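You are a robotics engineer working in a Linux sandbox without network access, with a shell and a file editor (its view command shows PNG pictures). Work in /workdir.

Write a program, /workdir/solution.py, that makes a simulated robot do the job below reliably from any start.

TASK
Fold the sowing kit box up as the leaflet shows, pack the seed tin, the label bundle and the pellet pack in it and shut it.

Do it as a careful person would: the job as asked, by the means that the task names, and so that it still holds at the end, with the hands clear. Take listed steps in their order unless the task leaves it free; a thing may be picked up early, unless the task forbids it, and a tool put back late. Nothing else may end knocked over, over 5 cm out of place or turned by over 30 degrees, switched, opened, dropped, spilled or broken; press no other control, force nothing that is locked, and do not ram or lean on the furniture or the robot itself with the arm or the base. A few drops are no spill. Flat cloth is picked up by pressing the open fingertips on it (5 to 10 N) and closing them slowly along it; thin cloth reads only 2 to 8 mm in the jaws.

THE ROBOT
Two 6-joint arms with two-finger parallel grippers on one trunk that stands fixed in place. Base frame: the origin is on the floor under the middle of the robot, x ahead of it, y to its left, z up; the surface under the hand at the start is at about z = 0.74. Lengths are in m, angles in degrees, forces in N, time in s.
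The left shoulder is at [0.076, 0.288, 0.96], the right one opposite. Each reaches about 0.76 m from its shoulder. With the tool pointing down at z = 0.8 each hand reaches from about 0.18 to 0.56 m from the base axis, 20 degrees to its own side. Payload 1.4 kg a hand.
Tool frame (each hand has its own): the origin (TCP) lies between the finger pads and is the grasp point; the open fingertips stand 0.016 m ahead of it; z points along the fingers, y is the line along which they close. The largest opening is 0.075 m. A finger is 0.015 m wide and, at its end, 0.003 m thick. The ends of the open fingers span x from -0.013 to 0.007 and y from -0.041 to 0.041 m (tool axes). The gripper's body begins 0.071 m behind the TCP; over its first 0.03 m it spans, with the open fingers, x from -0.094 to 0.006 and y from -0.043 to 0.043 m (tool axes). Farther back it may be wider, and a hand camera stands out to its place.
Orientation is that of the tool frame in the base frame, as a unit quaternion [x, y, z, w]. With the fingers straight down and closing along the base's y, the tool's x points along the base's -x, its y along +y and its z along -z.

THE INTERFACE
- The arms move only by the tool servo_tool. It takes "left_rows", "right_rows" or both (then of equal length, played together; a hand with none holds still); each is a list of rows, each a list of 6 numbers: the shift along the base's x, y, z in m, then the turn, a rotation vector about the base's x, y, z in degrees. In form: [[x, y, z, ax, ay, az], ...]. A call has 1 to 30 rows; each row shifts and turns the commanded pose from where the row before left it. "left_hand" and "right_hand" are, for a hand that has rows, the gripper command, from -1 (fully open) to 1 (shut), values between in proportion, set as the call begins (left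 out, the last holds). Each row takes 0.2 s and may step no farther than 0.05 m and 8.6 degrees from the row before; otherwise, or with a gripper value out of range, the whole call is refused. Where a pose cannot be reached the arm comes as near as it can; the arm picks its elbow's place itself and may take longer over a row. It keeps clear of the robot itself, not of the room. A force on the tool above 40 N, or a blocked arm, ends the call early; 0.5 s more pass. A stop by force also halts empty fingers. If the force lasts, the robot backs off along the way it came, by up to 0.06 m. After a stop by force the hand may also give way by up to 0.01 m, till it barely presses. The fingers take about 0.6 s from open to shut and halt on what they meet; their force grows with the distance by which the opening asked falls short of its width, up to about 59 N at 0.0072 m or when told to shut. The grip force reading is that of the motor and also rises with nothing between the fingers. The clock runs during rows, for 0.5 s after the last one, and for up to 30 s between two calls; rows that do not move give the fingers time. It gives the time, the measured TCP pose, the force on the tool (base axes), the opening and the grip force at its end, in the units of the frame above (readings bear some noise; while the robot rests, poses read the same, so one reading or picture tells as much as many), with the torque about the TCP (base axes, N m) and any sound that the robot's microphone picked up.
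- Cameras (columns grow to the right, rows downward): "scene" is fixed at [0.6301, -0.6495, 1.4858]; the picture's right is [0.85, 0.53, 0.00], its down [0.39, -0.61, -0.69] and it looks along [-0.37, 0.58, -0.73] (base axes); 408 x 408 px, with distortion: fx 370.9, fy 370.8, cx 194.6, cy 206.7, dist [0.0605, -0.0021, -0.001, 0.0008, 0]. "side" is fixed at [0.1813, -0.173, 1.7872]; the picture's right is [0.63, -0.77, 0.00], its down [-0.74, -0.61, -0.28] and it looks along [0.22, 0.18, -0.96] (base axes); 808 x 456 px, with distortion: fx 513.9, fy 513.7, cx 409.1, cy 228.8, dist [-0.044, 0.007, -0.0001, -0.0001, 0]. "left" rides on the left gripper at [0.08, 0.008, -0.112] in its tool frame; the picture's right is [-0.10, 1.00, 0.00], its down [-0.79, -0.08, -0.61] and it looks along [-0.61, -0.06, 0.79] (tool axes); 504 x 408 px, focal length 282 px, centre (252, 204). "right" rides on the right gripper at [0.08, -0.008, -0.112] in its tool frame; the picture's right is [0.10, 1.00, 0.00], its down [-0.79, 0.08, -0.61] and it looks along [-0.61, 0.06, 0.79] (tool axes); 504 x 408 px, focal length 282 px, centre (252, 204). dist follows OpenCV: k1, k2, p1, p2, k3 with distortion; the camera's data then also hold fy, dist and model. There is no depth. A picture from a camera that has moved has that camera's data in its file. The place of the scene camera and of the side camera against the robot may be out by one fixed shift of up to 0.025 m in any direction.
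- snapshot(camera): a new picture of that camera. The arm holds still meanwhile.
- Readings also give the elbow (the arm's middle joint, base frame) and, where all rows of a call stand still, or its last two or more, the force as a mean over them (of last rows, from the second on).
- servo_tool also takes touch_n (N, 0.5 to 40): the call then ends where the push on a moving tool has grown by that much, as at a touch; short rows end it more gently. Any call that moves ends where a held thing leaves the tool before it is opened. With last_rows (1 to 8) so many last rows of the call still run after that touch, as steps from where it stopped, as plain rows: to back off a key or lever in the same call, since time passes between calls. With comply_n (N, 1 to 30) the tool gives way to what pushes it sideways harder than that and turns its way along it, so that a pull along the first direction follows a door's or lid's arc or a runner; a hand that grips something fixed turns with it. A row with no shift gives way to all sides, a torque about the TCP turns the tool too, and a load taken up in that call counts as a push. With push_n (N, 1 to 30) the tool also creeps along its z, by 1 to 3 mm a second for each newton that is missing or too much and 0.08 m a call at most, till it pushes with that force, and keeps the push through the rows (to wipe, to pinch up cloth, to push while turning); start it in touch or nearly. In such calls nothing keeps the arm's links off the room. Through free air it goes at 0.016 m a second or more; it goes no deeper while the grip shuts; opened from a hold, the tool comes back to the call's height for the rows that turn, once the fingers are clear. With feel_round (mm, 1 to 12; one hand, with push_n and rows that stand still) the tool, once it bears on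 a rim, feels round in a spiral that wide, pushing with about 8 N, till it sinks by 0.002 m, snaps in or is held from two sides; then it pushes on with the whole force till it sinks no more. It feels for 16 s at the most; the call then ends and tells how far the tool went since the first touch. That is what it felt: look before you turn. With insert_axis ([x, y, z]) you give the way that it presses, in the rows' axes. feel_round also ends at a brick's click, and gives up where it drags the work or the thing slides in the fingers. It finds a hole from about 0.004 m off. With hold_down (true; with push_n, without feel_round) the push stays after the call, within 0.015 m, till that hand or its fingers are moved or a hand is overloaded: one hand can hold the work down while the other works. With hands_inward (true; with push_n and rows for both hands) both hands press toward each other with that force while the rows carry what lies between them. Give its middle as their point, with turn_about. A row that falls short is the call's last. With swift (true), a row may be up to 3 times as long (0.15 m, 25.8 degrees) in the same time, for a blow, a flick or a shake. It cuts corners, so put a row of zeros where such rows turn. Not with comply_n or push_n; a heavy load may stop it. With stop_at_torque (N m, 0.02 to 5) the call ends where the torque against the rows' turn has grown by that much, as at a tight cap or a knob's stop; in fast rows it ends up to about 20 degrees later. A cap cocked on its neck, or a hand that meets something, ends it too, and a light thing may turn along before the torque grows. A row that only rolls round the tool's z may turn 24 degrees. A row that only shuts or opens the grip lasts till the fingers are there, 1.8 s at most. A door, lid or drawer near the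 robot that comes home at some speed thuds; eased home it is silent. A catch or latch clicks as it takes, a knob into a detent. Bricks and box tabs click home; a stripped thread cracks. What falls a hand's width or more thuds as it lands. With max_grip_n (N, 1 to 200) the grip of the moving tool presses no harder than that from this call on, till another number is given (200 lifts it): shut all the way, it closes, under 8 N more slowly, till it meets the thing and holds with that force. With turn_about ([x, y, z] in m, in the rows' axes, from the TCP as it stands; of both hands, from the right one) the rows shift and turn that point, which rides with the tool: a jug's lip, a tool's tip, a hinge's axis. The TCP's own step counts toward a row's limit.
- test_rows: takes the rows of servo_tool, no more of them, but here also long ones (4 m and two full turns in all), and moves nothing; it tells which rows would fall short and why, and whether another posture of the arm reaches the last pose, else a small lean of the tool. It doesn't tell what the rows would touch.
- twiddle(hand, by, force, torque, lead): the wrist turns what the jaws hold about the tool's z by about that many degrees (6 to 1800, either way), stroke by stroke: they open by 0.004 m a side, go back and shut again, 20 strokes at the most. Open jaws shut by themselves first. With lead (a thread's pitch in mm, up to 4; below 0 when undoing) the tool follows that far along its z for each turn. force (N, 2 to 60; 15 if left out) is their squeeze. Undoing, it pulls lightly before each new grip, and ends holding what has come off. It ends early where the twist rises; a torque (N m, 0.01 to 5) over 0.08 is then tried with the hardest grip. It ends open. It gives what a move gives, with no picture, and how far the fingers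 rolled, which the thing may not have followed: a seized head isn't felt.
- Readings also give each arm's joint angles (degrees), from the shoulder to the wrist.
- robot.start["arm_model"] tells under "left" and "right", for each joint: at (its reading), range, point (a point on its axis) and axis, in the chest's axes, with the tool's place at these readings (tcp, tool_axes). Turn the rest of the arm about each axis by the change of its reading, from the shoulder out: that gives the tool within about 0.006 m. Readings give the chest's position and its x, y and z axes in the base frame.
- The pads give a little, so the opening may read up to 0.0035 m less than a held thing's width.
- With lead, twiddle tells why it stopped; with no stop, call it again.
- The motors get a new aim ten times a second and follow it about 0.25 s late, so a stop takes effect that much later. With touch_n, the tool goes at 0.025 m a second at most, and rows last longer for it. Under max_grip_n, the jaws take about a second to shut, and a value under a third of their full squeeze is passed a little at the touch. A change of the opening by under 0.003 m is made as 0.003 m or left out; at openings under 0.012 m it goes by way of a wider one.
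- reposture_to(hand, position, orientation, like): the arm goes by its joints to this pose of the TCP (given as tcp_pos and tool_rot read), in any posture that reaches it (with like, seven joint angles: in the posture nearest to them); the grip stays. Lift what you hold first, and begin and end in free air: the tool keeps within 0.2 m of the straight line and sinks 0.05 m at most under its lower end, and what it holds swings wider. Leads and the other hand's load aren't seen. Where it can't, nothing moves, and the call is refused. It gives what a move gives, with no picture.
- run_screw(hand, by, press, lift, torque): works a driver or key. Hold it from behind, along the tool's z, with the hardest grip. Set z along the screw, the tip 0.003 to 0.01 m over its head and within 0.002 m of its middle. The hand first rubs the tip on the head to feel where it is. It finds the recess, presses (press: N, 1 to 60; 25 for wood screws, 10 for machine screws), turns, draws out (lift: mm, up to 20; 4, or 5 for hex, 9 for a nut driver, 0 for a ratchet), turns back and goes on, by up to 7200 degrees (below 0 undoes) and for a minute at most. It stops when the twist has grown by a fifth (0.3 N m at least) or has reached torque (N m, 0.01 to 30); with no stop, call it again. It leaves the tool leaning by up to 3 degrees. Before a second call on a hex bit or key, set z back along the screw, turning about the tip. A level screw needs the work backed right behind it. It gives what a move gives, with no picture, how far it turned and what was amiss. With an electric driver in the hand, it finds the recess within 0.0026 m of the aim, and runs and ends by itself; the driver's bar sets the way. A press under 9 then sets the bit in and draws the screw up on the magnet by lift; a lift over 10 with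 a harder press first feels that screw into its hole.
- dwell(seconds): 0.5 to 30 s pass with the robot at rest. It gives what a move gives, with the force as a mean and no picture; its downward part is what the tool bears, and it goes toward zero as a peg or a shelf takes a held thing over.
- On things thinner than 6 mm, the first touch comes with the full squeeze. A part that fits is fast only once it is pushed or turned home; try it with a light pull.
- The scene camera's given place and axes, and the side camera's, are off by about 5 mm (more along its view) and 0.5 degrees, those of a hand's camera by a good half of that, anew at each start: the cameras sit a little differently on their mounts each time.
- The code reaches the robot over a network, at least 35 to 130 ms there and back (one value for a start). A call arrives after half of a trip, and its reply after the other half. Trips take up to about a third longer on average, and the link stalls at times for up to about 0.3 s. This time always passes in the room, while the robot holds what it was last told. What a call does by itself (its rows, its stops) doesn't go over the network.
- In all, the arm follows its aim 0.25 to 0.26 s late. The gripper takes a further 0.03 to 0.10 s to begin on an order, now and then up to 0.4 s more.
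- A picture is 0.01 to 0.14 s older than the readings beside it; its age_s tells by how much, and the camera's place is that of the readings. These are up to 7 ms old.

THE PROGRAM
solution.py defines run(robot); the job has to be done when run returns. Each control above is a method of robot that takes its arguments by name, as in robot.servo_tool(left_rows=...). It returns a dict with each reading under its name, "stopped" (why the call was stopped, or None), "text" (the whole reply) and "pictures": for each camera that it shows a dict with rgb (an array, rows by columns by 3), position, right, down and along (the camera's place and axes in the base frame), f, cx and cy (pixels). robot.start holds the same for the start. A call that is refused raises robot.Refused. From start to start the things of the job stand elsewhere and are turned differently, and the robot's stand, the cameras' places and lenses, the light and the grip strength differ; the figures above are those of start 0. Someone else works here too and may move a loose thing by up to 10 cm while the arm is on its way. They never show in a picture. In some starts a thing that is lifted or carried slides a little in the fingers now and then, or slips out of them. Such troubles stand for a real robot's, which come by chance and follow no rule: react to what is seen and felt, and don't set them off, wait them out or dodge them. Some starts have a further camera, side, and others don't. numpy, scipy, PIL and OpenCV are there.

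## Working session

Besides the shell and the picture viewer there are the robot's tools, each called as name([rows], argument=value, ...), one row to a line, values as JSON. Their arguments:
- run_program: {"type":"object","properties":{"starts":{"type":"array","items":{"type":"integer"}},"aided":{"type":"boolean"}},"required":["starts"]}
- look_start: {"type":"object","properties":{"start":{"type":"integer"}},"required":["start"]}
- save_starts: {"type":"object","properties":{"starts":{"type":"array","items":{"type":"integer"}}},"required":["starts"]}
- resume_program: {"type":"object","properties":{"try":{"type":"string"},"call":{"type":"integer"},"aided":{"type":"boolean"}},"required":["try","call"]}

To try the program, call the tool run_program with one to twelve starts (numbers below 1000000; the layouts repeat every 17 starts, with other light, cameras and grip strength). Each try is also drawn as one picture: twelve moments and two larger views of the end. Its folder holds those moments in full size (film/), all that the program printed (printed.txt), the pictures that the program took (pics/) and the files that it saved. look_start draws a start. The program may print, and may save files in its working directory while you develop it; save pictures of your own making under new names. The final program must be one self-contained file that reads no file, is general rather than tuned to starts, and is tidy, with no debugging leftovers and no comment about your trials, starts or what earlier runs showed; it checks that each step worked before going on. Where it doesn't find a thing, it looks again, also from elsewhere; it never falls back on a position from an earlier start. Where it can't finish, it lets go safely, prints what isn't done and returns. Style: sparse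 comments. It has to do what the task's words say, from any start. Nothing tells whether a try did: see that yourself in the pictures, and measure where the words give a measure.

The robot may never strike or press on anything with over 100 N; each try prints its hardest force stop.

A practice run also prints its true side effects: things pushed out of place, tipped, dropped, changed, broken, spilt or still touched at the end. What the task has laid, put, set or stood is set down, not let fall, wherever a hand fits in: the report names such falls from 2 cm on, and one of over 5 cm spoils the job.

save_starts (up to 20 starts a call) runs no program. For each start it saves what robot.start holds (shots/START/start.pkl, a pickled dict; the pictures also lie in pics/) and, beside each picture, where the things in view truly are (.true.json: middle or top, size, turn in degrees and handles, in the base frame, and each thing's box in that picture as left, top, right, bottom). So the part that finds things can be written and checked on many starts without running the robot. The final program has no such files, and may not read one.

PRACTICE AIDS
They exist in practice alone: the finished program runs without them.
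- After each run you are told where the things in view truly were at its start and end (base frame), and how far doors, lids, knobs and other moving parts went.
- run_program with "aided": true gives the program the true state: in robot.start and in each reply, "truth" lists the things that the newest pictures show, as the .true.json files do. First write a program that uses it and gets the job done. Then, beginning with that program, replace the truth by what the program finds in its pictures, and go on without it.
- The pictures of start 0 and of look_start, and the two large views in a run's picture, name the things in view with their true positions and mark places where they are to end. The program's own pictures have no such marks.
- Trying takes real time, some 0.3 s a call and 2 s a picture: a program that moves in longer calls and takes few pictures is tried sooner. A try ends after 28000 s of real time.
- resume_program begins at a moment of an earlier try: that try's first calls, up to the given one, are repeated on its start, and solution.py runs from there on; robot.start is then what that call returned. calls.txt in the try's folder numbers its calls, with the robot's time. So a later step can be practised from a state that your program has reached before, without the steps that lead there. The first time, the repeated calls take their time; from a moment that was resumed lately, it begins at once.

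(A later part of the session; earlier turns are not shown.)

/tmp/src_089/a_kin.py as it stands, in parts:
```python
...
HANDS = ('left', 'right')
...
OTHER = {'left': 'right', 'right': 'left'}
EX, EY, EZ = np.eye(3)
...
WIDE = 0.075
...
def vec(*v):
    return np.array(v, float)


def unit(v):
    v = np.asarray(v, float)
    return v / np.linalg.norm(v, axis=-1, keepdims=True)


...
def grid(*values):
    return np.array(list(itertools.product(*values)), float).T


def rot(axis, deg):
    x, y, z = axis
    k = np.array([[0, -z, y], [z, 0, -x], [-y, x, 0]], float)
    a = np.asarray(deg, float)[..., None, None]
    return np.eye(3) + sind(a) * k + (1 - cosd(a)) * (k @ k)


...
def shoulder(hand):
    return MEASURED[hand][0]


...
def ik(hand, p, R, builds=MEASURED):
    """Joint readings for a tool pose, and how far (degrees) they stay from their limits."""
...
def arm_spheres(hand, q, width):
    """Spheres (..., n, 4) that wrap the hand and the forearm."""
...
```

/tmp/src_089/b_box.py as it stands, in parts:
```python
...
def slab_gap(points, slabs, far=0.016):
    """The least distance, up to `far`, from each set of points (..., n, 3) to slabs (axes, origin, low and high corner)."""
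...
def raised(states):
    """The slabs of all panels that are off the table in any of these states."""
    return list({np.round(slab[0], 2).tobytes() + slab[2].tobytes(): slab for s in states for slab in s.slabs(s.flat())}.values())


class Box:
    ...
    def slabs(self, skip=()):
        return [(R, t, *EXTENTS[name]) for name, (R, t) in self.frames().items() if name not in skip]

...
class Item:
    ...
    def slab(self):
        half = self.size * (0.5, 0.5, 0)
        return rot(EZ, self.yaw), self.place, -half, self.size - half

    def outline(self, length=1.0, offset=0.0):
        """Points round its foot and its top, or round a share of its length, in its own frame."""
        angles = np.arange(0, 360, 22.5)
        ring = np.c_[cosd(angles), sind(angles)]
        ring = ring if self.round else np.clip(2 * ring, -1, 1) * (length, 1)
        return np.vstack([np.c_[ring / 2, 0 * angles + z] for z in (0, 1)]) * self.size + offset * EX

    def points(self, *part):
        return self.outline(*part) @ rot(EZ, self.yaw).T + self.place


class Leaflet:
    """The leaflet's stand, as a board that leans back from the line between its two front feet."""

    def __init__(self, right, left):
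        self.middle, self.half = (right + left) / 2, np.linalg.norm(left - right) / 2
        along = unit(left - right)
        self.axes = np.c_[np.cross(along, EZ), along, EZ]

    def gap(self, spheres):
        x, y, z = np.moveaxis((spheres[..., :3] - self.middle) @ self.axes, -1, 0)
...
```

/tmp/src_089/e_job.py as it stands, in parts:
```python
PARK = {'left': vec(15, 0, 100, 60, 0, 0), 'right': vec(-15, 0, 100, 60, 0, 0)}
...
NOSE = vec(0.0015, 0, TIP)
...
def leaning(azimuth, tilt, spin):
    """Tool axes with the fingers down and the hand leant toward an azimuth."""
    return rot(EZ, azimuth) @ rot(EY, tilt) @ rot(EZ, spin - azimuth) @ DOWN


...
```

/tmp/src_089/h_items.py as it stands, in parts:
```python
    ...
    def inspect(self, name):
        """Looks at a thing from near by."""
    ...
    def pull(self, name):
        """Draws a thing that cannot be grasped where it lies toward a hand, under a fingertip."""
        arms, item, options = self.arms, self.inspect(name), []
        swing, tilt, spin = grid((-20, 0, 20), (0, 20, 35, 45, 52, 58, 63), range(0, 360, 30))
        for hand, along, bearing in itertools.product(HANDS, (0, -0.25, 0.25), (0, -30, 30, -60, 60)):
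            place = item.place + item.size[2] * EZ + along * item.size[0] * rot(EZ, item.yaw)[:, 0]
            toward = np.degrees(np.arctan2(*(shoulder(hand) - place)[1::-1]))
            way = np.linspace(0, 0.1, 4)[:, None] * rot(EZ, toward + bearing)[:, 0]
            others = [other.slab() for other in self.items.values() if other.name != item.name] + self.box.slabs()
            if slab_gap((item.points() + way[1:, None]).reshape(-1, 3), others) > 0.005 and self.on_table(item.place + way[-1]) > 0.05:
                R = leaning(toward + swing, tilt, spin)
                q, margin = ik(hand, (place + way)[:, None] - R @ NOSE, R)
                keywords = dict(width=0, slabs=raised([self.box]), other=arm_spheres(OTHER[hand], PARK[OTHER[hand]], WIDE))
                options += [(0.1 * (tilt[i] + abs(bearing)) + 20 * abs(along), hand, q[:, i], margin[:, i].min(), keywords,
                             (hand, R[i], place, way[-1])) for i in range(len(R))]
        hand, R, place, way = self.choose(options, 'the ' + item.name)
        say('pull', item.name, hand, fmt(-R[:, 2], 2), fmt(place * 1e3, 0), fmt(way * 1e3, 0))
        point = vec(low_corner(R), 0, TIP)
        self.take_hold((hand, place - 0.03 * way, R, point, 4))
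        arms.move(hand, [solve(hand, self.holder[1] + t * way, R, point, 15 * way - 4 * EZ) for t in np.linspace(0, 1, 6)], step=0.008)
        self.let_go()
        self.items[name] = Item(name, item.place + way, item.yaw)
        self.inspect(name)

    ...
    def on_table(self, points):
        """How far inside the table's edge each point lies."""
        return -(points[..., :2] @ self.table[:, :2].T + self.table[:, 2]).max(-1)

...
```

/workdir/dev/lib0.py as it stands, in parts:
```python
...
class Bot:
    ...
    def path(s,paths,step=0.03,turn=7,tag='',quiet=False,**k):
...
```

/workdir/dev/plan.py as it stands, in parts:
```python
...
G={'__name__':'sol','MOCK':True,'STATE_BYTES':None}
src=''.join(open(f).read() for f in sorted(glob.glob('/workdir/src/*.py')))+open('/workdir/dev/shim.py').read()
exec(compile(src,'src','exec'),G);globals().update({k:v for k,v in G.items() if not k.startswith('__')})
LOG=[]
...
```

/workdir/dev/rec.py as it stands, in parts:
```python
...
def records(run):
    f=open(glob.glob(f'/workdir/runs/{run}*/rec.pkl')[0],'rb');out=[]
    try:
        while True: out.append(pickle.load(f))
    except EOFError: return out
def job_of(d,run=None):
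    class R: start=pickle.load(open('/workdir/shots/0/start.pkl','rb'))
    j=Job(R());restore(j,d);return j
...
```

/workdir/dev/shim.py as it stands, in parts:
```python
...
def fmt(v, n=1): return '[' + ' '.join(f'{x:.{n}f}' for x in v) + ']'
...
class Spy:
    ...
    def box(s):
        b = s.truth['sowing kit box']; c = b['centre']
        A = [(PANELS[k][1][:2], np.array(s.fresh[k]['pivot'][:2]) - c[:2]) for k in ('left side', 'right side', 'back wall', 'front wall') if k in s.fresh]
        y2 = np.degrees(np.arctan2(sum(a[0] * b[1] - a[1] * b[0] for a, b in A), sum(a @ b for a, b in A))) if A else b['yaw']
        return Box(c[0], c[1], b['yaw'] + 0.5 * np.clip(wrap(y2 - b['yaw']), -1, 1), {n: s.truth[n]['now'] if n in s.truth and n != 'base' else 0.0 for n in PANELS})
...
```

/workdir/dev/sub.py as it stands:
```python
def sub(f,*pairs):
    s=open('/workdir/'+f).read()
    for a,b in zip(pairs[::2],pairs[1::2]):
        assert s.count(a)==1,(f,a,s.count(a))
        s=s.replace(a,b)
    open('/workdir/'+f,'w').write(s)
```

```bash
cd /workdir && awk '/STEP pack the label bundle 1/{f=1} /STEP pack the pellet/{f=0} f' runs/089_start61/out.txt | grep -v "^#" | sed 's/FW=.*RLW=[0-9?]*([-+0-9]*)//' | cut -c1-200; sed -n 110,260p src/f_two.py
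```

```text
STEP pack the label bundle 1
carry label bundle -4.5 left [-0.47 0.58 0.67] to [500 340 740] 180
HOVER #822 t1471 cpu0.1 box 425 -38 2.7 err 2.4 -1.8 0.6 FW=89 WT=86(-6) IW=93(+7) BW=43(-3) L=0(+4) LF=58(+2) LS=91?(-3) LFE=90? LBE=97(-2) LLW=103?(-7) RS=92(+3) RFE=90 RBE=97 RLW=103 ed tin[9 3] bu
  held 20.0
LOOK #844 t1508 cpu1.0 box 426 -37 2.9 err 2.5 -1.4 0.8 FW=89 WT=86(-6) IW=93(+7) BW=43(-3) L=0(+4) LF=58(+2) LS=91(-3) LFE=90 LBE=97(-2) LLW=103(-7) RS=92?(+3) RFE=90? RBE=97 RLW=103 ed tin[9 3]
STEP pack the label bundle 2
carry label bundle 24.8 left [-0.26 0.00 0.97] to [500 340 740] 180
HOVER #848 t1516 cpu0.1 box 426 -37 2.9 err 2.5 -1.4 0.7 FW=89 WT=86(-6) IW=93(+7) BW=43(-3) L=0(+4) LF=58(+2) LS=91?(-3) LFE=90 LBE=97(-2) LLW=103(-7) RS=92?(+3) RFE=90? RBE=97 RLW=103 ed tin[9 3] bu
  held 20.0
LOOK #870 t1546 cpu1.0 box 426 -38 2.8 err 2.6 -1.7 0.7 FW=89 WT=86(-6) IW=93(+7) BW=43(-3) L=0(+4) LF=58(+2) LS=91(-3) LFE=90 LBE=97(-2) LLW=103(-7) RS=92?(+3) RFE=90? RBE=97 RLW=103 ed tin[9 3] bund
STEP pack the label bundle 3
carry label bundle 27.2 left [-0.00 -0.00 1.00] to [480 340 740] 180
HOVER #874 t1555 cpu0.1 box 426 -38 2.8 err 2.6 -1.7 0.7 FW=89 WT=86(-6) IW=93(+7) BW=43(-3) L=0(+4) LF=58(+2) LS=91?(-3) LFE=90 LBE=97(-2) LLW=103(-7) RS=92?(+3) RFE=90? RBE=97 RLW=103 ed tin[9 3] bu
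  held 20.0
LOOK #893 t1582 cpu1.1 box 425 -38 2.8 err 2.4 -1.5 0.7 FW=89 WT=86(-6) IW=93(+7) BW=43(-3) L=0(+4) LF=58(+2) LS=91(-3) LFE=90 LBE=97(-2) LLW=103(-7) RS=92?(+3) RFE=90? RBE=97 RLW=103 ed tin[9 3]
STEP pack the label bundle 4
carry label bundle -13.3 left [-0.26 0.00 0.97] to [418 9 743] 183
HOVER #897 t1591 cpu0.1 box 425 -38 2.8 err 2.4 -1.5 0.7 FW=89 WT=86(-6) IW=93(+7) BW=43(-3) L=0(+4) LF=58(+2) LS=91?(-3) LFE=90 LBE=97(-2) LLW=103(-7) RS=92?(+3) RFE=90? RBE=97 RLW=103 ed tin[9 3] bu
  held 20.0
LOOK #922 t1631 cpu1.1 box 425 -37 2.9 err 2.3 -0.6 0.8 FW=89 WT=86(-6) IW=93(+7) BW=43(-3) L=0(+4) LF=58(+2) LS=91(-3) LFE=90 LBE=97(-2) LLW=103(-7) RS=92?(+3) RFE=90? RBE=97 RLW=103 ed tin[9 5] bund
        return np.linalg.lstsq(np.r_[levers, 0.006 * np.eye(3)], np.r_[moments, 0, 0, 0], rcond=None)[0]

    def take_hold(self, stance):
        self.park(OTHER[stance[0]])
        self.hold(*stance)

    def push(self, name, states, spot, spots, press=20, limit=14, tilts=(0, 15, 30, 42), seconds=0):
        """Pushes a panel through these states with shut fingers."""
        box, arms = self.box, self.arms
        angles = vec(*[s.angles[name] for s in states])
        way = box.hinge(name)[1][2]
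        turns = (0, 0.45, 0.8) if abs(way) > 0.5 else (0,)
        azimuth, tilt, spin, turn = grid(range(0, 360, 45), tilts, range(0, 360, 30), turns)
        shape, works = finger_points(0), []
        for hand in HANDS:
            keep = np.arange(len(spin))
            score = np.full(len(spin), 20.0)
            cost = 0.08 * tilt
            joints = np.zeros((len(spin), 6, 6))
            for k, n in enumerate(np.linspace(0, len(states) - 1, 6).round().astype(int)):
                R = leaning(azimuth[keep], tilt[keep], spin[keep] + way * turn[keep] * angles[n])
                p, point = self.touching(states[n], name, spot, R, shape)
                joints[keep, k], margin = ik(hand, p, R)
                ok = margin > 4
                keep, margin, point = keep[ok], margin[ok], point[ok]
                room = self.rooms(hand, joints[keep, k], 0, states[n].slabs([name]), tip=-1)
                score[keep] = np.minimum(score[keep], np.minimum(margin, room))
                stand_off = apply(R[ok], point - NOSE) @ states[n].frames()[name][0][:, 2]
                cost[keep] += (140 if k < 4 else 50) * np.maximum(stand_off - 0.008, 0)
                keep = keep[score[keep] > 2]
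            works += [(score[i], cost[i], hand, joints[i], joints[i], 0, (hand, i)) for i in keep]
        middle = states[len(states) // 2]
        place = middle.frames()[name][0] @ np.r_[spot, 0] + middle.frames()[name][1]
        (hand, i), stance = self.pair(works, spots, states[::len(states) // 4], press, self.pushing(middle, [name], place), 'the ' + name)
        say(name, hand, azimuth[i], tilt[i], spin[i], turn[i], 'hold', stance[0], fmt(box.local(stance[1]) * 1e3), fmt(-stance[2][:, 2], 2))
        R = leaning(azimuth[i], tilt[i], spin[i] + way * turn[i] * angles)
        p, point = map(np.concatenate, zip(*[self.touching(s, name, spot, r[None], shape) for s, r in zip(states, R)]))
        places = p + apply(R, point)
        say('   contact', fmt(np.linalg.norm(point - NOSE, axis=1)[::6] * 1e3, 0), fmt([1e3 * (r @ (c - NOSE)) @ s.frames()[name][0][:, 2] for r, c, s in zip(R, point, states)][::6], 0))
        forces = [0.8 * self.pushing(s, [name], c) for s, c in zip(states, places)]
        self.take_hold(stance)
        start = places[0] - 0.016 * states[0].frames()[name][0][:, 2]
        self.travel(hand, solve(hand, start + 0.05 * EZ, R[0], point[0]), 0)
        arms.move(hand, solve(hand, start, R[0], point[0]), step=0.015)
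        self.follow(hand, places, R, point, forces, limit=limit)
        if seconds:
            arms.call('dwell', seconds=seconds)
        back = np.flatnonzero(angles > rest_after(angles[-1]) - 35)[::-4]
        path = [solve(hand, places[k], R[k], point[k]) for k in back]
        last = back[-1]
        away = places[last] - 0.008 * states[last].frames()[name][0][:, 2]
        arms.move(hand, path + [solve(hand, away + h * EZ, R[last], point[last]) for h in (0, 0.05)], step=0.02)

    def fold_ear(self, name, bend, spots, seconds=0):
        box = self.box
        side, crease, out, _ = PANELS[name]
        spot = vec(np.sign(crease[0]) * 0.099, crease[1] + 0.044 * out[1])
        states = [box.bent({name: a, side: np.interp(a, (0, 40, 150), (box.angles[side], min(box.angles[side], 81), min(box.angles[side], 81) - 4))}) for a in np.linspace(box.angles[name], bend, 49)]
        self.push(name, states, spot, spots, seconds=seconds)
        self.box = box.bent({name: rest_after(bend)})

    def right_side(self, name, spots):
        """Pushes a side in till its ears stand on the base."""
        box = self.box
        states = [box.bent({name: a}) for a in np.linspace(min(box.angles[name], 85), 107, 13)]
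        self.push(name, states, vec(np.sign(PANELS[name][1][0]) * 0.118, 0), spots, 14, 8, (0, 15, 30))
        self.righted.add(name)
        self.box = box.bent({name: 90})

    def astride_works(self, out, states, places, rolls, points, widths, forces, skip, cost=0.0):
        """The ways to lead a finger along places with the jaws across a crease."""
        works = []
        for hand, flip, lean in itertools.product(HANDS, (1, -1), range(-40, 41, 10)):
            R, point = self.astride_tool(out, rolls, points, flip, lean)
            q, margin = ik(hand, places - apply(R, point), R)
            if margin.min() > 3:
                aims = solve(hand, places, R, point, forces)
                room = min(self.rooms(hand, a, w, s.slabs(skip)) for a, w, s in zip(q, widths, states))
                room = min(room, margin.min(), joint_room(aims).min() + 4, 500 * trunk_gap(arm_spheres(hand, aims, WIDE)).min() + 4, 20)
                works.append((room, 0.15 * abs(lean) + cost, hand, q, aims, np.mean(widths), (hand, flip, lean)))
        return works

    def astride_tool(self, out, rolls, points, flip, lean):
        corner = low_corner(self.box.axes @ astride(out, 0, lean, flip))
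        return self.box.axes @ astride(out, rolls, lean, flip), points * (1, flip, 1) + corner * EX

    def edge_path(self, name, states, spot, rolls, widths, bites):
        """How the outer finger carries a flap by its edge through these states, its tip so far below that edge."""
        out, frames = PANELS[name][2], [s.frames()[name] for s in states]
        edge = edge_of(name) + spot * np.cross(out, EZ)
        edges, radial = vec(*[t + R @ edge for R, t in frames]), vec(*[R @ out for R, _ in frames])
        slope = wrap(np.degrees(np.arctan2(radial[:, 2], radial @ self.box.axes @ out)) - 90) + 90
        floor = TABLE + np.where(self.on_table(edges) < -0.01, -0.007, 0.004)
        bites = np.minimum(bites, np.where(slope < 90, (edges[:, 2] - floor) / cosd(rolls), 1))
        down = np.where((slope > 90 + rolls)[:, None], radial, rot(self.box.hinge(name)[1], rolls) @ EZ)
        return edges - bites[:, None] * down, np.c_[0 * widths, widths / 2, 0 * widths + TIP], edges, radial

    def wall_path(self, name, angles, spot, last_roll):
        states = [self.box.bent({name: a}) for a in angles]
        rolls, widths = np.interp(angles, (3, 17, 50, 130), (-16, -10, -10, last_roll)), np.interp(angles, (3, 17, 45, 90), (0.06, 0.05, 0.05, 0.02))
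        places, points, edges, radial = self.edge_path(name, states, spot, rolls, widths, np.interp(angles, (80, 130), (0.015, 0.008)))
        forces = vec(*[0.8 * self.pushing(s, [name], p) for s, p in zip(states, edges)])
        return (states, places, rolls, points, widths, forces - np.interp(angles, (20, 55), (5, 0))[:, None] * radial), radial

    def fold_over(self, name, bend, spots, holds, seconds=0):
        """Bends a flap whose edge is off the table right over, so that it springs back to upright."""
        arms, out = self.arms, PANELS[name][2]
        works = []
        for spot, last_roll in itertools.product(spots, (-25, -10, 10)):
            path, _ = self.wall_path(name, np.linspace(self.box.angles[name], bend, 7), spot, last_roll)
            found = self.astride_works(out, *path, self.box.flat() + [name], 0.05 * abs(last_roll + 10) + 40 * abs(spot - spots[0]))
            works += [(*w[:6], (*w[6], spot, last_roll)) for w in found]
        (hand, flip, lean, spot, last_roll), stance = self.pair(works, holds, path[0], 20, path[5][1], 'the ' + name)
        say(name, hand, flip, lean, spot, last_roll, 'hold', stance[0], fmt(self.box.local(stance[1]) * 1e3), fmt(-stance[2][:, 2] @ self.box.axes, 2))
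        self.take_hold(stance)
        angles = np.linspace(self.box.angles[name], bend, 61)
        (_, places, rolls, points, widths, forces), radial = self.wall_path(name, angles, spot, last_roll)
        R, point = self.astride_tool(out, rolls, points, flip, lean)
        self.come_to(hand, places[0] + 0.01 * self.box.axes @ out, R[0], point[0], widths[0])
        at = self.follow(hand, places, R, point, forces, widths, limit=27, free=radial * np.interp(angles, (35, 60), (1, 0))[:, None])
        if seconds:
            arms.call('dwell', seconds=seconds)
        back = np.flatnonzero((angles > min(rest_after(angles[at]) - 15, angles[at] - 8)) & (angles <= angles[at]))[::-4]
        self.leave(hand, places[back], R[back], point[back], 0.04)
        self.box = self.box.bent({name: max(rest_after(angles[at]), self.box.angles[name])})

    def come_to(self, hand, place, R, point, width):
        self.travel(hand, solve(hand, place + self.slid() + 0.06 * EZ, R, point), width)
        self.arms.settle(hand, place + self.slid(), R, point, 0.003)

    def leave(self, hand, places, R, point, width=None):
        path = [solve(hand, p + self.slid(), r, c) for p, r, c in zip(places, R, point)]
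        self.bear(hand, path + [solve(hand, places[-1] + self.slid() + 0.055 * EZ, R[-1], point[-1])], np.zeros(3), width, step=0.02)

    def front(self, wall, over):
        top = np.interp(over, (0, 55, 120, 180), (0, 10, 68, 85))
        return self.box.but(front_wall=wall, wall_top=top, inner_wall=over - top)

    def raise_front(self, holds):
        angles = self.box.angles
        first, begun = angles['front wall'], angles['wall top'] + angles['inner wall']
        wall = np.linspace(first, 92, 61)
        states = [self.front(a, np.interp(a, (first, first + 12, 92), (begun, max(begun, 42), max(begun, 58)))) for a in wall]
        rolls, widths = 0 * wall - 25, 0 * wall + 0.04
        places, points, edges, _ = self.edge_path('inner wall', states, 0, rolls, widths, np.interp(wall, (40, 70), (0.026, 0.018)))
        forces = vec(*[0.8 * self.pushing(s, FRONT, p) for s, p in zip(states, edges)])
        path = [a[::10] for a in (states, places, rolls, points, widths, forces)]
        (hand, flip, lean), stance = self.pair(self.astride_works(-EY, *path, FRONT), holds, path[0], 14, forces[30], 'the front wall')
        say('front', hand, flip, lean, 'hold', stance[0], fmt(self.box.local(stance[1]) * 1e3), fmt(-stance[2][:, 2] @ self.box.axes, 2))
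        self.take_hold(stance)
        R, point = self.astride_tool(-EY, rolls, points, flip, lean)
```

```bash
cd /workdir && python - <<'E'
import sys;sys.path.insert(0,'/workdir/dev')
from sub import sub
sub('src/h_items.py',
'''        """Draws a thing that cannot be grasped where it lies toward a hand, under a fingertip."""
        arms, item, options = self.arms, self.inspect(name), []
        swing, tilt, spin = grid((-20, 0, 20), (0, 20, 35, 45, 52, 58, 63), range(0, 360, 30))
        for hand, along, bearing in itertools.product(HANDS, (0, -0.25, 0.25), (0, -30, 30, -60, 60)):
            place = item.place + item.size[2] * EZ + along * item.size[0] * rot(EZ, item.yaw)[:, 0]
            toward = np.degrees(np.arctan2(*(shoulder(hand) - place)[1::-1]))
            way = np.linspace(0, 0.1, 4)[:, None] * rot(EZ, toward + bearing)[:, 0]
            others = [other.slab() for other in self.items.values() if other.name != item.name] + self.box.slabs()
            if slab_gap((item.points() + way[1:, None]).reshape(-1, 3), others) > 0.005 and self.on_table(item.place + way[-1]) > 0.05:
                R = leaning(toward + swing, tilt, spin)
                q, margin = ik(hand, (place + way)[:, None] - R @ NOSE, R)
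                keywords = dict(width=0, slabs=raised([self.box]), other=arm_spheres(OTHER[hand], PARK[OTHER[hand]], WIDE))
                options += [(0.1 * (tilt[i] + abs(bearing)) + 20 * abs(along), hand, q[:, i], margin[:, i].min(), keywords,
                             (hand, R[i], place, way[-1])) for i in range(len(R))]
''',
'''        """Rakes a thing that cannot be grasped where it lies toward a hand, with the fingertips over its far edge."""
        arms, item, options = self.arms, self.inspect(name), []
        swing, tilt, spin = grid((-20, 0, 20), (0, 20, 35, 45, 52, 58, 63), range(0, 360, 30))
        others = [other.slab() for other in self.items.values() if other.name != name] + self.box.slabs()
        for hand, along, bearing, past in itertools.product(HANDS, item.holds(), (0, -30, 30, -60, 60), (0.013, 0.007, -0.006)):
            toward = np.degrees(np.arctan2(*(shoulder(hand) - item.place)[1::-1]))
            way = np.linspace(0, 0.1, 4)[:, None] * rot(EZ, toward + bearing)[:, 0]
            place = item.beyond(along, -unit(way[-1]), past) - 0.3 * max(past, 0) * EZ
            if slab_gap((item.points() + way[1:, None]).reshape(-1, 3), others) > 0.005 and self.on_table(item.place + way[-1]) > 0.05:
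                R = leaning(toward + swing, tilt, spin)
                q, margin = ik(hand, (place + way)[:, None] - R @ NOSE, R)
                keywords = dict(width=0, slabs=raised([self.box]), other=arm_spheres(OTHER[hand], PARK[OTHER[hand]], WIDE))
                cost = 0.1 * (tilt + abs(bearing)) + 150 * abs(along) + 1000 * (0.013 - past)
                options += [(cost[i], hand, q[:, i], margin[:, i].min(), keywords, (hand, R[i], place, way[-1])) for i in range(len(R))]
''')
sub('src/b_box.py',
'''    def points(self, *part):
        return self.outline(*part) @ rot(EZ, self.yaw).T + self.place
''',
'''    def points(self, *part):
        return self.outline(*part) @ rot(EZ, self.yaw).T + self.place

    def holds(self):
        return [0] if self.round else self.size[0] * vec(0, -0.18, 0.18, -0.33, 0.33)

    def beyond(self, along, heading, past):
        """The place so far past the edge of its top, going one way from a point of its long axis."""
        axes = rot(EZ, self.yaw)
        line = vec(along, 0, self.size[2]) + np.arange(0, 0.12, 0.001)[:, None] * (heading @ axes)
        out = np.hypot(*line.T[:2]) - self.size[0] / 2 if self.round else (np.abs(line) - self.size / 2)[:, :2].max(1)
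        return self.place + axes @ line[np.argmax(out > past)]
''')
E
sed -n 120,200p dev/shim.py; cat dev/plan.py | head -60
```

```text
                T = j.spy.box(); o += f' err {(b.x-T.x)*1e3:.1f} {(b.y-T.y)*1e3:.1f} {wrap(b.yaw-T.yaw):.1f}'
                o += ' ' + ' '.join(f"{SHORT[n]}={T.angles[n]:.0f}" + ('' if n in j.seen else '?') + (f'({b.angles[n]-T.angles[n]:+.0f})' if abs(b.angles[n]-T.angles[n]) > 1.5 else '') for n in PANELS if max(abs(T.angles[n]), abs(b.angles[n])) > 1.5)
                for n, i in j.items.items():
                    if n in j.seen and (kind != 'look' or np.linalg.norm(i.place[:2] - j.seen[n]['centre'][:2]) > 0.006): o += f" {n[-6:]}{fmt((i.place[:2] - j.seen[n]['centre'][:2]) * 1e3, 0)}" + ('' if i.round else f"{wrap(i.yaw - j.seen[n]['yaw'], 180):.0f}")
                if OPT['trust'] and kind == 'look' and not MOCK: j.box = (T if np.hypot(b.x - T.x, b.y - T.y) > 0.007 or abs(wrap(b.yaw - T.yaw)) > 2 else b).bent({n: T.angles[n] if n in j.seen else b.angles[n] for n in PANELS})
            else: o += ' ' + ' '.join(f'{SHORT[n]}={a:.0f}' for n, a in b.angles.items() if abs(a) > 1.5)
            say(o, *[f'MISSING {n}' for n in SIZES if n not in j.items]); j.spy.keep()
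    def survey(j):
        if STATE: return
        j.noted('survey', Job.survey); d = plain(j)
        xs = np.arange(0.1, 0.45, 0.002); ys = np.arange(-0.7, 0, 0.002)
        say('  leaflet', *[fmt(p[:2], 3) for p in d['leaflet']], 'near', round(xs[np.argmax(j.on_table(np.c_[xs, 0 * xs]) > 0)], 3), 'right', round(ys[np.argmax(j.on_table(np.c_[0 * ys + 0.42, ys]) > 0)], 3), 'home', fmt(d['home'], 3), 'rig', *[fmt(r[:9]) for r in j.eyes.rig.reshape(2, -1)])
    def calibrate(j):
        j.noted('calibrate', Job.calibrate); say('  rig', *[fmt(r) for r in j.eyes.rig.reshape(2, -1)])
    def look(j, changed=(), loose=()): j.noted('look', Job.look, changed, loose, changed=list(changed), loose=list(loose))
    def look_again(j, hand, item): return j.noted('hover', Job.look_again, hand, item, name=item.name)
    def inspect(j, name): return j.noted('inspect', Job.inspect, name, name=name)
    def search(j, name): j.noted('search', Job.search, name, name=name)
    def steps(j):
        for step in Job.steps(j):
            if OPT['until'] and re.search(OPT['until'], step[0]) or j.tries[step[0]] >= OPT['limit'] and 'slide' not in step[0]: raise Stop
            yield step
def run(robot):
    job = DevJob(robot)
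    try: job.work(); say('DONE')
    except Stop: say('STOPPED')
    except Trouble as trouble:
        say('FAILED', job.doing, trouble); job.recover()
    except Exception:
        import traceback; say('CRASH', traceback.format_exc())
        if MOCK: raise
"""Offline planning helpers: exec the sources with a fake robot."""
import glob,pickle,sys,time
import numpy as np
G={'__name__':'sol','MOCK':True,'STATE_BYTES':None}
src=''.join(open(f).read() for f in sorted(glob.glob('/workdir/src/*.py')))+open('/workdir/dev/shim.py').read()
exec(compile(src,'src','exec'),G);globals().update({k:v for k,v in G.items() if not k.startswith('__')})
LOG=[]
G['say']=lambda *a:LOG.append(' '.join(map(str,a)))
class Planned(Exception): pass
def planner(box,leaflet=((0.616,-0.056),(0.530,0.362)),edge=0.15):
    class R: start=pickle.load(open('/workdir/shots/0/start.pkl','rb'))
    job=Job(R());job.box=box;job.leaflet=Leaflet(vec(*leaflet[0],TABLE),vec(*leaflet[1],TABLE))
    job.table=np.array([[-1,0,edge],[1,0,-1.],[0,1,-1],[0,-1,-1]])
    def stop(*a,**k): raise Planned
    job.take_hold=job.let_go=job.park=stop
    pair=job.pair
    def spy(*a,**k):
        r=pair(*a,**k);LOG.append(f'score {r[2]:.1f}');return r
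    job.pair=spy
    return job
def attempt(box,fn,*a,**k):
    LOG.clear();job=planner(box,**k);t=time.time()
    try: getattr(job,fn)(*a)
    except Planned: pass
    except Trouble as e: LOG.append('NO')
    return ' '.join(LOG)+f' ({time.time()-t:.1f}s)'
TRAY=dict(left_side=89,right_side=89,left_front_ear=90,right_front_ear=90,left_back_ear=85,right_back_ear=85,front_wall=90,wall_top=88,inner_wall=92)
def why(box,fn,*a):
    job=planner(box)
    def pair(works,spots,states,press,push,what):
        for w in sorted(works,key=lambda w:w[1]-worth(w[0]))[:8]: print('  work room %.1f cost %.1f'%w[:2],[x for x in w[6] if np.ndim(x)==0])
        for h in HANDS:
            f=job.stances(h,spots,states,press);print('  stances',h,len(f),[(round(x[0],1),fmt(box.local(x[2][1])*1e3,0),fmt(-x[2][2][:,2]@box.axes,2)) for x in f[:3]])
            ws=sorted([w for w in works if w[2]!=h],key=lambda w:w[1]-worth(w[0]))[:4]
            for w in ws:
                if f:
                    g=sphere_gap(arm_spheres(w[2],w[3],w[5])[:,None],arm_spheres(h,vec(*[x[1] for x in f]),0)[None]);i=np.argmax(g.min(0));print('     gaps',fmt(g[:,i]*1e3,0))
        raise Planned
    job.pair=pair
    try: getattr(job,fn)(*a)
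    except Planned: pass
```

```bash
cd /workdir && cat > dev/pp.py <<'E'
import sys;sys.path.insert(0,'/workdir/dev')
from rec import *
for run in sys.argv[1:]:
    for r in records(run):
        if r['kind']=='inspect' and r['name'] in r['after']['items']:
            j=job_of(r['after']);j.taken=r['name'];it=j.items[r['name']]
            j.inspect=lambda n:j.items[n]
            def th(s):
                print(run,r['n'],r['name'],fmt(it.place*1e3,0),round(it.yaw),LOG[-1],'local',fmt((s[1]-it.place)@rot(EZ,it.yaw)*1e3,0),'y',fmt(s[2][:,1],2),f'{time.time()-t:.1f}s');raise Planned
            j.take_hold=th;t=time.time()
            try: j.pull(r['name'])
            except Planned: pass
            except Trouble as e: print(run,r['n'],e)
            break
E
python dev/pp.py 089_start64 089_start57 089_start58 086_start35 086_start47 086_start41
```

```text
089_start64 765 label bundle [762 -137 740] 228 pull label bundle right [-0.78 0.10 0.62] [756 -179 754] [-68 73 0] local [35 27 14] y [0.62 0.05 0.78] 0.4s
089_start57 753 seed tin [726 -105 740] -2 pull seed tin right [-0.85 0.05 0.53] [764 -93 756] [-96 -29 0] local [41 14 16] y [0.53 0.03 0.85] 0.1s
089_start58 1024 label bundle [629 -2 740] 122 pull label bundle right [-0.63 -0.32 0.71] [643 20 754] [-54 -84 0] local [12 -26 14] y [0.61 0.37 0.71] 0.4s
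086_start35 742 label bundle [609 -51 740] 156 pull label bundle right [-0.52 -0.24 0.82] [623 -31 754] [-58 -81 0] local [-5 -26 14] y [0.70 0.43 0.57] 0.2s
086_start47 770 label bundle [763 -137 740] 228 pull label bundle right [-0.71 -0.46 0.53] [776 -158 754] [-96 29 0] local [6 26 14] y [-0.47 -0.24 -0.85] 0.4s
086_start41 495 no way to reach the pellet pack
```

```bash
cd /workdir && awk '/STEP shut the lid 1/{f=1} f' runs/089_start57/out.txt | sed 's/LS=.*RLW=[0-9?]*([-+0-9]*)//' | grep -v "      err" | cut -c1-170 | head -150
```

```text
STEP shut the lid 1
shut left 1 0 right [-0.00 -0.79 0.62] [-1.00 0.00 -0.00]
#860 L[-3 423 246] w0 f[-2 0 -1]  box 371 -28 1.0
#861 R[0 -109 76] w0 f[1 -2 -0] 
#862 R[1 -85 36] w0 f[-0 1 0] 
#863 L[-5 256 71] w48 f[-0 -0 0] 
#864 L[-4 225 32] w48 f[0 1 -0] 
#865 L[-4 187 30] w48 f[0 -0 1] 
#866 L[-4 181 33] w48 f[0 -1 0] BW=40
#867 L[-3 180 34] w48 f[1 -0 0] BW=41
#868 L[-3 179 35] w48 f[0 -1 0] 
#869 L[-3 164 32] w48 f[-0 -0 -1] R[-0 -78 35] w0 f[-2 1 0] BW=44 box 371 -28 1.1
#870 L[-3 155 38] w48 f[1 0 -0] R[-6 -78 39] w0 f[-2 1 0] BW=47 box 371 -21 1.7
#871 L[-10 154 48] w48 f[-1 -0 2] R[-9 -79 39] w0 f[1 0 0] BW=49 L=1 box 371 -21 1.9
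#872 L[-9 140 54] w48 f[-1 -1 0] R[-8 -78 39] w0 f[0 -0 1] BW=57 box 370 -21 1.9
#873 L[-11 127 61] w48 f[-1 -1 1] R[-9 -78 40] w0 f[0 1 0] BW=66 box 371 -21 1.9
#874 L[-10 112 64] w48 f[-1 -1 1] R[-10 -78 40] w0 f[-0 1 -1] BW=75 L=2 box 371 -20 1.1
#875 L[-11 100 65] w48 f[-1 -1 1] R[-10 -78 40] w0 f[0 1 -0] BW=83 L=3 box 371 -20 1.2
#876 L[-10 85 65] w48 f[-1 -1 -0] R[-14 -78 42] w0 f[0 2 -0] BW=91 L=8 box 371 -17 1.2
#877 L[-17 78 61] w48 f[-1 -5 -1] R[-15 -77 43] w0 f[0 4 -0] L=19 LBE=99 RBE=100
#878 L[-17 66 56] w48 f[1 -4 -0] R[-13 -76 43] w0 f[0 4 1] L=39 LBE=100 box 371 -16 2.0
#879 L[-17 66 56] w48 f[2 -4 -1] R[-12 -76 43] w0 f[-1 5 1] L=41 box 371 -16 1.9
#880 L[-17 66 56] w48 f[1 -3 -2] R[-13 -76 44] w0 f[-1 3 0] 
#881 L[-17 66 56] w48 f[1 -3 -2] R[-12 -76 44] w0 f[-3 4 1] 
#882 L[-17 66 56] w48 f[1 -3 -1] R[-13 -76 44] w0 f[1 4 -0] 
#883 L[-17 66 56] w48 f[1 -4 -1] R[-13 -76 44] w0 f[0 3 0]  box 371 -16 1.7
#884 L[-17 66 56] w48 f[0 -4 -2] R[-13 -76 44] w0 f[-0 4 -0] 
#885 L[-17 66 56] w48 f[-0 -4 -1] R[-13 -76 44] w0 f[-0 5 -0]  box 371 -16 1.9
#886 L[-17 66 56] w48 f[0 -3 -1] R[-13 -76 44] w0 f[1 4 -1] 
#887 L[-17 66 56] w48 f[1 -4 -1] R[-13 -76 44] w0 f[-1 4 -1]  box 371 -16 2.0
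#888 L[-17 66 56] w48 f[-1 -4 -0] R[-14 -76 44] w0 f[-1 4 1] 
#889 L[-17 66 56] w48 f[-0 -4 -1] R[-14 -76 44] w0 f[1 3 -1] 
#890 L[-17 66 56] w48 f[-0 -3 -1] R[-14 -76 44] w0 f[-0 3 1] 
#891 L[-17 66 56] w48 f[0 -5 -1] R[-14 -76 44] w0 f[3 3 -1] 
#892 L[-17 66 56] w48 f[-0 -3 -0] R[-14 -76 44] w0 f[1 3 0] 
#893 L[-17 66 56] w48 f[1 -4 -0] R[-14 -76 44] w0 f[-1 4 -0] 
#894 L[-16 66 53] w48 f[1 -0 -4] R[-3 -91 35] w0 f[1 0 0] L=50 box 371 -16 1.9
  lid held -49 1.9
#895 L[-16 65 52] w48 f[0 -1 -5] R[-3 -90 35] w0 f[0 -0 -0] L=55
  lid held -46 -0.1
#896 R[-18 -121 116] w0 f[0 0 0] 
#897 R[-15 -79 116] w0 f[-1 1 0] LF=53
#898 R[-15 -79 116] w0 f[1 1 -1] L=54 LF=54 box 371 -16 1.8
#899 R[-13 -78 118] w0 f[1 1 0] 
#900 L[-16 66 52] w48 f[-1 -0 -3] R[-13 -72 104] w0 f[0 -0 0] LF=62
#901 L[-16 66 52] w48 f[0 -1 -4] R[-14 -62 94] w0 f[-1 1 -1] LF=67 box 371 -16 1.9
#902 L[-16 66 53] w48 f[0 -2 -5] R[-15 -51 88] w0 f[1 1 -1] L=53 LF=79 box 371 -16 2.1
#903 L[-17 66 54] w48 f[2 -3 -4] R[-14 -44 88] w0 f[1 1 0] L=51 LF=88 box 371 -17 2.1
#904 L[-17 67 53] w48 f[-0 -5 -8] R[-14 -45 81] w0 f[-0 3 0] L=53 LF=92
#905 L[-17 66 53] w48 f[-1 -6 -10] R[-14 -45 71] w0 f[-1 2 1] L=56 LF=97
#906 L[-17 66 53] w48 f[0 -8 -15] R[-14 -47 60] w0 f[0 2 2] L=61 LF=98 RBE=101
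#907 L[-17 67 53] w48 f[1 -7 -14] R[-13 -48 51] w0 f[2 1 2] L=64 LF=99 LBE=101 RBE=102 box 371 -18 2.1
#908 L[-17 68 53] w48 f[1 -6 -16] R[-14 -78 86] w0 f[-1 5 3] L=65 LF=27 box 371 -20 2.1
#909 R[-13 -53 82] w0 f[-1 4 3] L=54 LF=82 LBE=98 RBE=100
#910 R[-14 -45 41] w0 f[0 2 -0] L=68 LF=106
#911 R[-14 -45 40] w0 f[1 3 -3] LF=107
#912 R[-14 -46 38] w0 f[1 2 -7] 
#913 L[-22 91 115] w48 f[0 0 0] BW=67 L=45 LF=62
#914 R[-17 -37 128] w0 f[-0 0 0] 
#915 L[-63 134 232] w0 f[1 1 0] L=38
#917 R[-74 -120 236] w0 f[-0 -0 -0] BW=50
LOOK #918 t1641 cpu2.8 box 372 -21 2.5 err 1.4 -1.0 0.4 FW=90 WT=80 IW=99 BW=50(-2) L=38(+2) LF=62(+8)  ed tin[7 6]
STEP shut the lid 2
shut left 1 0 right [-0.00 -0.79 0.62] [-1.00 0.00 -0.00]
#919 L[4 416 243] w0 f[-1 -0 -0] 
#920 R[0 -113 75] w0 f[-0 -0 -0] 
#921 R[0 -89 36] w0 f[2 1 -2] 
#922 R[0 -88 35] w0 f[1 -0 -0] 
#923 L[-2 213 91] w48 f[-0 0 0] 
#924 L[-1 184 51] w48 f[-1 0 -2] 
#925 L[-2 144 49] w48 f[-1 0 0] 
#926 L[-2 140 54] w48 f[-0 -1 1] 
#927 L[-0 138 55] w48 f[-0 1 -1] 
#928 L[-2 123 53] w48 f[1 -1 -1] R[1 -80 36] w0 f[-1 0 -0] BW=51
#929 L[-2 114 56] w48 f[1 -0 -0] R[-9 -78 41] w0 f[-1 2 0] BW=58 box 371 -14 2.3
#930 L[-15 109 63] w48 f[-1 0 1] R[-7 -78 41] w0 f[1 1 0] BW=60 box 371 -13 2.3
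#931 L[-7 92 66] w48 f[1 -1 -1] R[-14 -78 45] w0 f[0 2 0] BW=69 L=42 box 370 -8 2.8
#932 L[-13 85 62] w48 f[-0 -1 1] R[-9 -79 43] w0 f[2 -0 -1] BW=72 L=47 box 368 -9 3.7
#933 L[-12 72 60] w48 f[1 -1 -1] R[-10 -78 45] w0 f[-1 1 1] BW=81 L=48 box 370 -8 3.0
#934 L[-9 63 54] w48 f[2 -2 -0] R[-12 -78 45] w0 f[-1 1 1] BW=89 L=52
#935 L[-9 60 52] w48 f[-1 -1 -0] R[-12 -79 44] w0 f[0 0 -0] BW=91 L=58
#936 L[-9 64 49] w48 f[-0 1 -3] R[-3 -92 35] w0 f[0 0 -0] BW=90 L=62
  lid held -49 -2.8
#937 L[-9 66 48] w48 f[1 -1 -2] R[-3 -92 35] w0 f[-1 0 0] BW=88
  lid held -53 -2.5
#938 L[-9 69 48] w48 f[2 0 -3] R[-3 -91 35] w0 f[0 -0 1] BW=86 L=61
  lid held -57 -2.3
#939 L[-9 71 47] w48 f[1 1 -2] R[-3 -91 35] w0 f[1 -1 0] BW=84
  lid held -60 -2.0
#940 R[-16 -120 110] w0 f[-2 -0 0] 
#941 R[-15 -74 110] w0 f[1 -0 0] 
#942 R[-13 -73 113] w0 f[1 0 0] 
#943 L[-9 71 47] w48 f[0 -1 -2] R[-14 -66 100] w0 f[1 0 -1] 
#944 L[-10 70 47] w48 f[-0 0 -2] R[-15 -56 92] w0 f[0 -0 -0] 
#945 L[-10 70 48] w48 f[1 0 -2] R[-13 -46 89] w0 f[0 1 -0] L=59 LF=64
#946 L[-10 72 48] w48 f[-1 -2 -5] R[-13 -46 82] w0 f[-0 1 -0] BW=85 L=60 LF=67
#947 L[-11 68 50] w48 f[1 -5 -9] R[-12 -46 73] w0 f[0 2 0] BW=91 L=55 LF=80
#948 L[-11 69 51] w48 f[1 -6 -11] R[-13 -48 59] w0 f[0 2 0] L=59 LF=85 LBE=99 box 370 -9 3.0
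#949 L[-12 70 53] w48 f[-1 -9 -17] R[-12 -48 49] w0 f[0 3 3] L=62 LF=88 LBE=102 RBE=102 box 370 -10 2.8
#950 L[-10 69 49] w48 f[0 -2 -14] R[-13 -73 88] w0 f[-0 2 1] L=70 LF=-12 LBE=100 RBE=101 box 369 -13 2.8
#951 R[-12 -57 81] w0 f[0 10 2] BW=86 L=82 LF=-46 LBE=89 RBE=89 box 369 -13 2.8 tilt2
#952 R[-13 -63 51] w0 f[2 16 -9] BW=87 L=91 LF=-55 LBE=90 LLW=102 RBE=90 box 370 -4 2.1
#953 R[-13 -63 51] w0 f[1 13 -12] WT=81 IW=98 LF=-54
#954 R[-13 -64 49] w0 f[1 13 -16] FW=89 WT=86 IW=93
#955 L[-15 84 112] w48 f[0 -0 0] FW=90 WT=87 IW=92 BW=62 L=58 LF=-7 RLW=102
#956 R[-18 -41 129] w0 f[-0 1 1] FW=89
#957 L[-61 124 231] w0 f[0 -0 -0] L=53 box 370 -4 2.2
#959 R[-72 -132 237] w0 f[-0 0 -0] BW=52 box 370 -4 2.1
LOOK #960 t1700 cpu2.7 box 371 -1 2.7 err 1.4 3.0 0.5 FW=89 WT=87(-7) IW=92(+8) BW=52 L=53(-7) LF=-7(+32)  bundle[-5 4]1 ed tin[7 11]
STEP slide the box within reach 3
tow right [3 -39 -3] [-0.00 -0.00 1.00]
#961 L[6 398 245] w0 f[-1 1 -1]  box 370 -4 2.2
#962 R[-2 -75 92] w40 f[-0 1 -0] 
#963 R[-1 -73 32] w40 f[-0 0 -0] 
#964 R[-1 -72 31] w40 f[1 0 0] 
#965 R[0 -71 31] w40 f[0 0 -0] 
#966 R[-1 -72 31] w9 f[-1 0 0] FW=90 IW=94 box 370 -3 2.2
#967 R[-1 -72 31] w9 f[0 -0 -1] 
#968 R[1 -75 30] w9 f[0 -1 -0]  box 370 -35 0.0
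#969 R[1 -75 30] w9 f[-1 -0 0] 
#970 R[-0 -75 31] w9 f[-1 -1 -0] BW=51 box 372 -38 0.0
#971 R[-1 -76 30] w35 f[-1 -0 1] FW=89 WT=86 IW=93
#972 R[-1 -76 30] w35 f[0 -0 -0] 
#973 R[-1 -77 89] w35 f[0 -1 1] L=52
#974 R[-81 -135 298] w0 f[-0 0 -0] 
#976 L[-64 159 306] w0 f[1 0 1] 
LOOK #977 t1730 cpu1.0 box 374 -35 0.2 err 1.6 3.3 0.2 FW=89 WT=86(-6) IW=93(+7) BW=51 L=52(-6) LF=-7(+32)  bundle[-5 5]0 ed tin[8 12]
STEP crease the lid flap 1
flap left 1 30 hold right [-28.0 -17.0 23.0] [-0.00 -0.50 0.87]
#978 L[-10 433 247] w0 f[0 -0 -0] 
#979 R[-25 -11 95] w0 f[-0 0 1] 
#980 R[-25 -11 34] w0 f[0 0 -1] 
#981 R[-27 -13 25] w0 f[-1 1 -4] 
#982 R[-26 -15 23] w0 f[-1 1 -14] 
#983 L[-28 80 242] w70 f[0 -2 0] 
#984 L[4 92 196] w70 f[1 0 -0] 
#985 L[5 90 196] w70 f[0 -1 0] 
#986 L[5 87 198] w70 f[2 -2 1] 
#987 L[5 86 197] w2 f[1 -1 -0] BW=49 L=48 LF=10
#988 L[5 86 197] w2 f[0 -1 0] 
#989 L[5 95 195] w2 f[0 0 -0] R[-28 -14 23] w0 f[-2 0 -13] BW=45 L=50 LF=12
#990 L[7 123 194] w2 f[-3 3 -0] R[-26 -14 24] w0 f[-0 1 -13] L=40 LF=24 box 371 -38 0.1
#991 L[6 152 186] w2 f[1 -1 0] R[-26 -15 24] w0 f[1 1 -12] L=33 LF=38
#992 L[5 177 172] w2 f[1 2 -1] R[-26 -15 24] w0 f[1 -0 -13] L=29 LF=50 box 372 -38 0.0
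#993 L[6 204 150] w2 f[1 3 0] R[-26 -14 24] w0 f[1 0 -11] L=26 LF=65
#994 L[7 222 129] w2 f[-1 3 0] R[-26 -14 24] w0 f[-1 -0 -12] L=23 LF=76
#995 L[7 239 100] w2 f[-1 4 -1] R[-26 -14 24] w0 f[2 -0 -12] L=20 LF=89
#996 L[6 251 69] w2 f[0 2 0] R[-26 -15 23] w0 f[2 -1 -12] L=18 LF=104
#997 L[6 257 44] w2 f[1 3 -1] R[-25 -15 23] w0 f[1 0 -12] L=12 LF=115 box 372 -38 -0.2
#998 L[7 231 122] w2 f[0 1 0] R[-26 -15 24] w0 f[1 -1 -10] L=23 LF=64 box 371 -36 0.9
```

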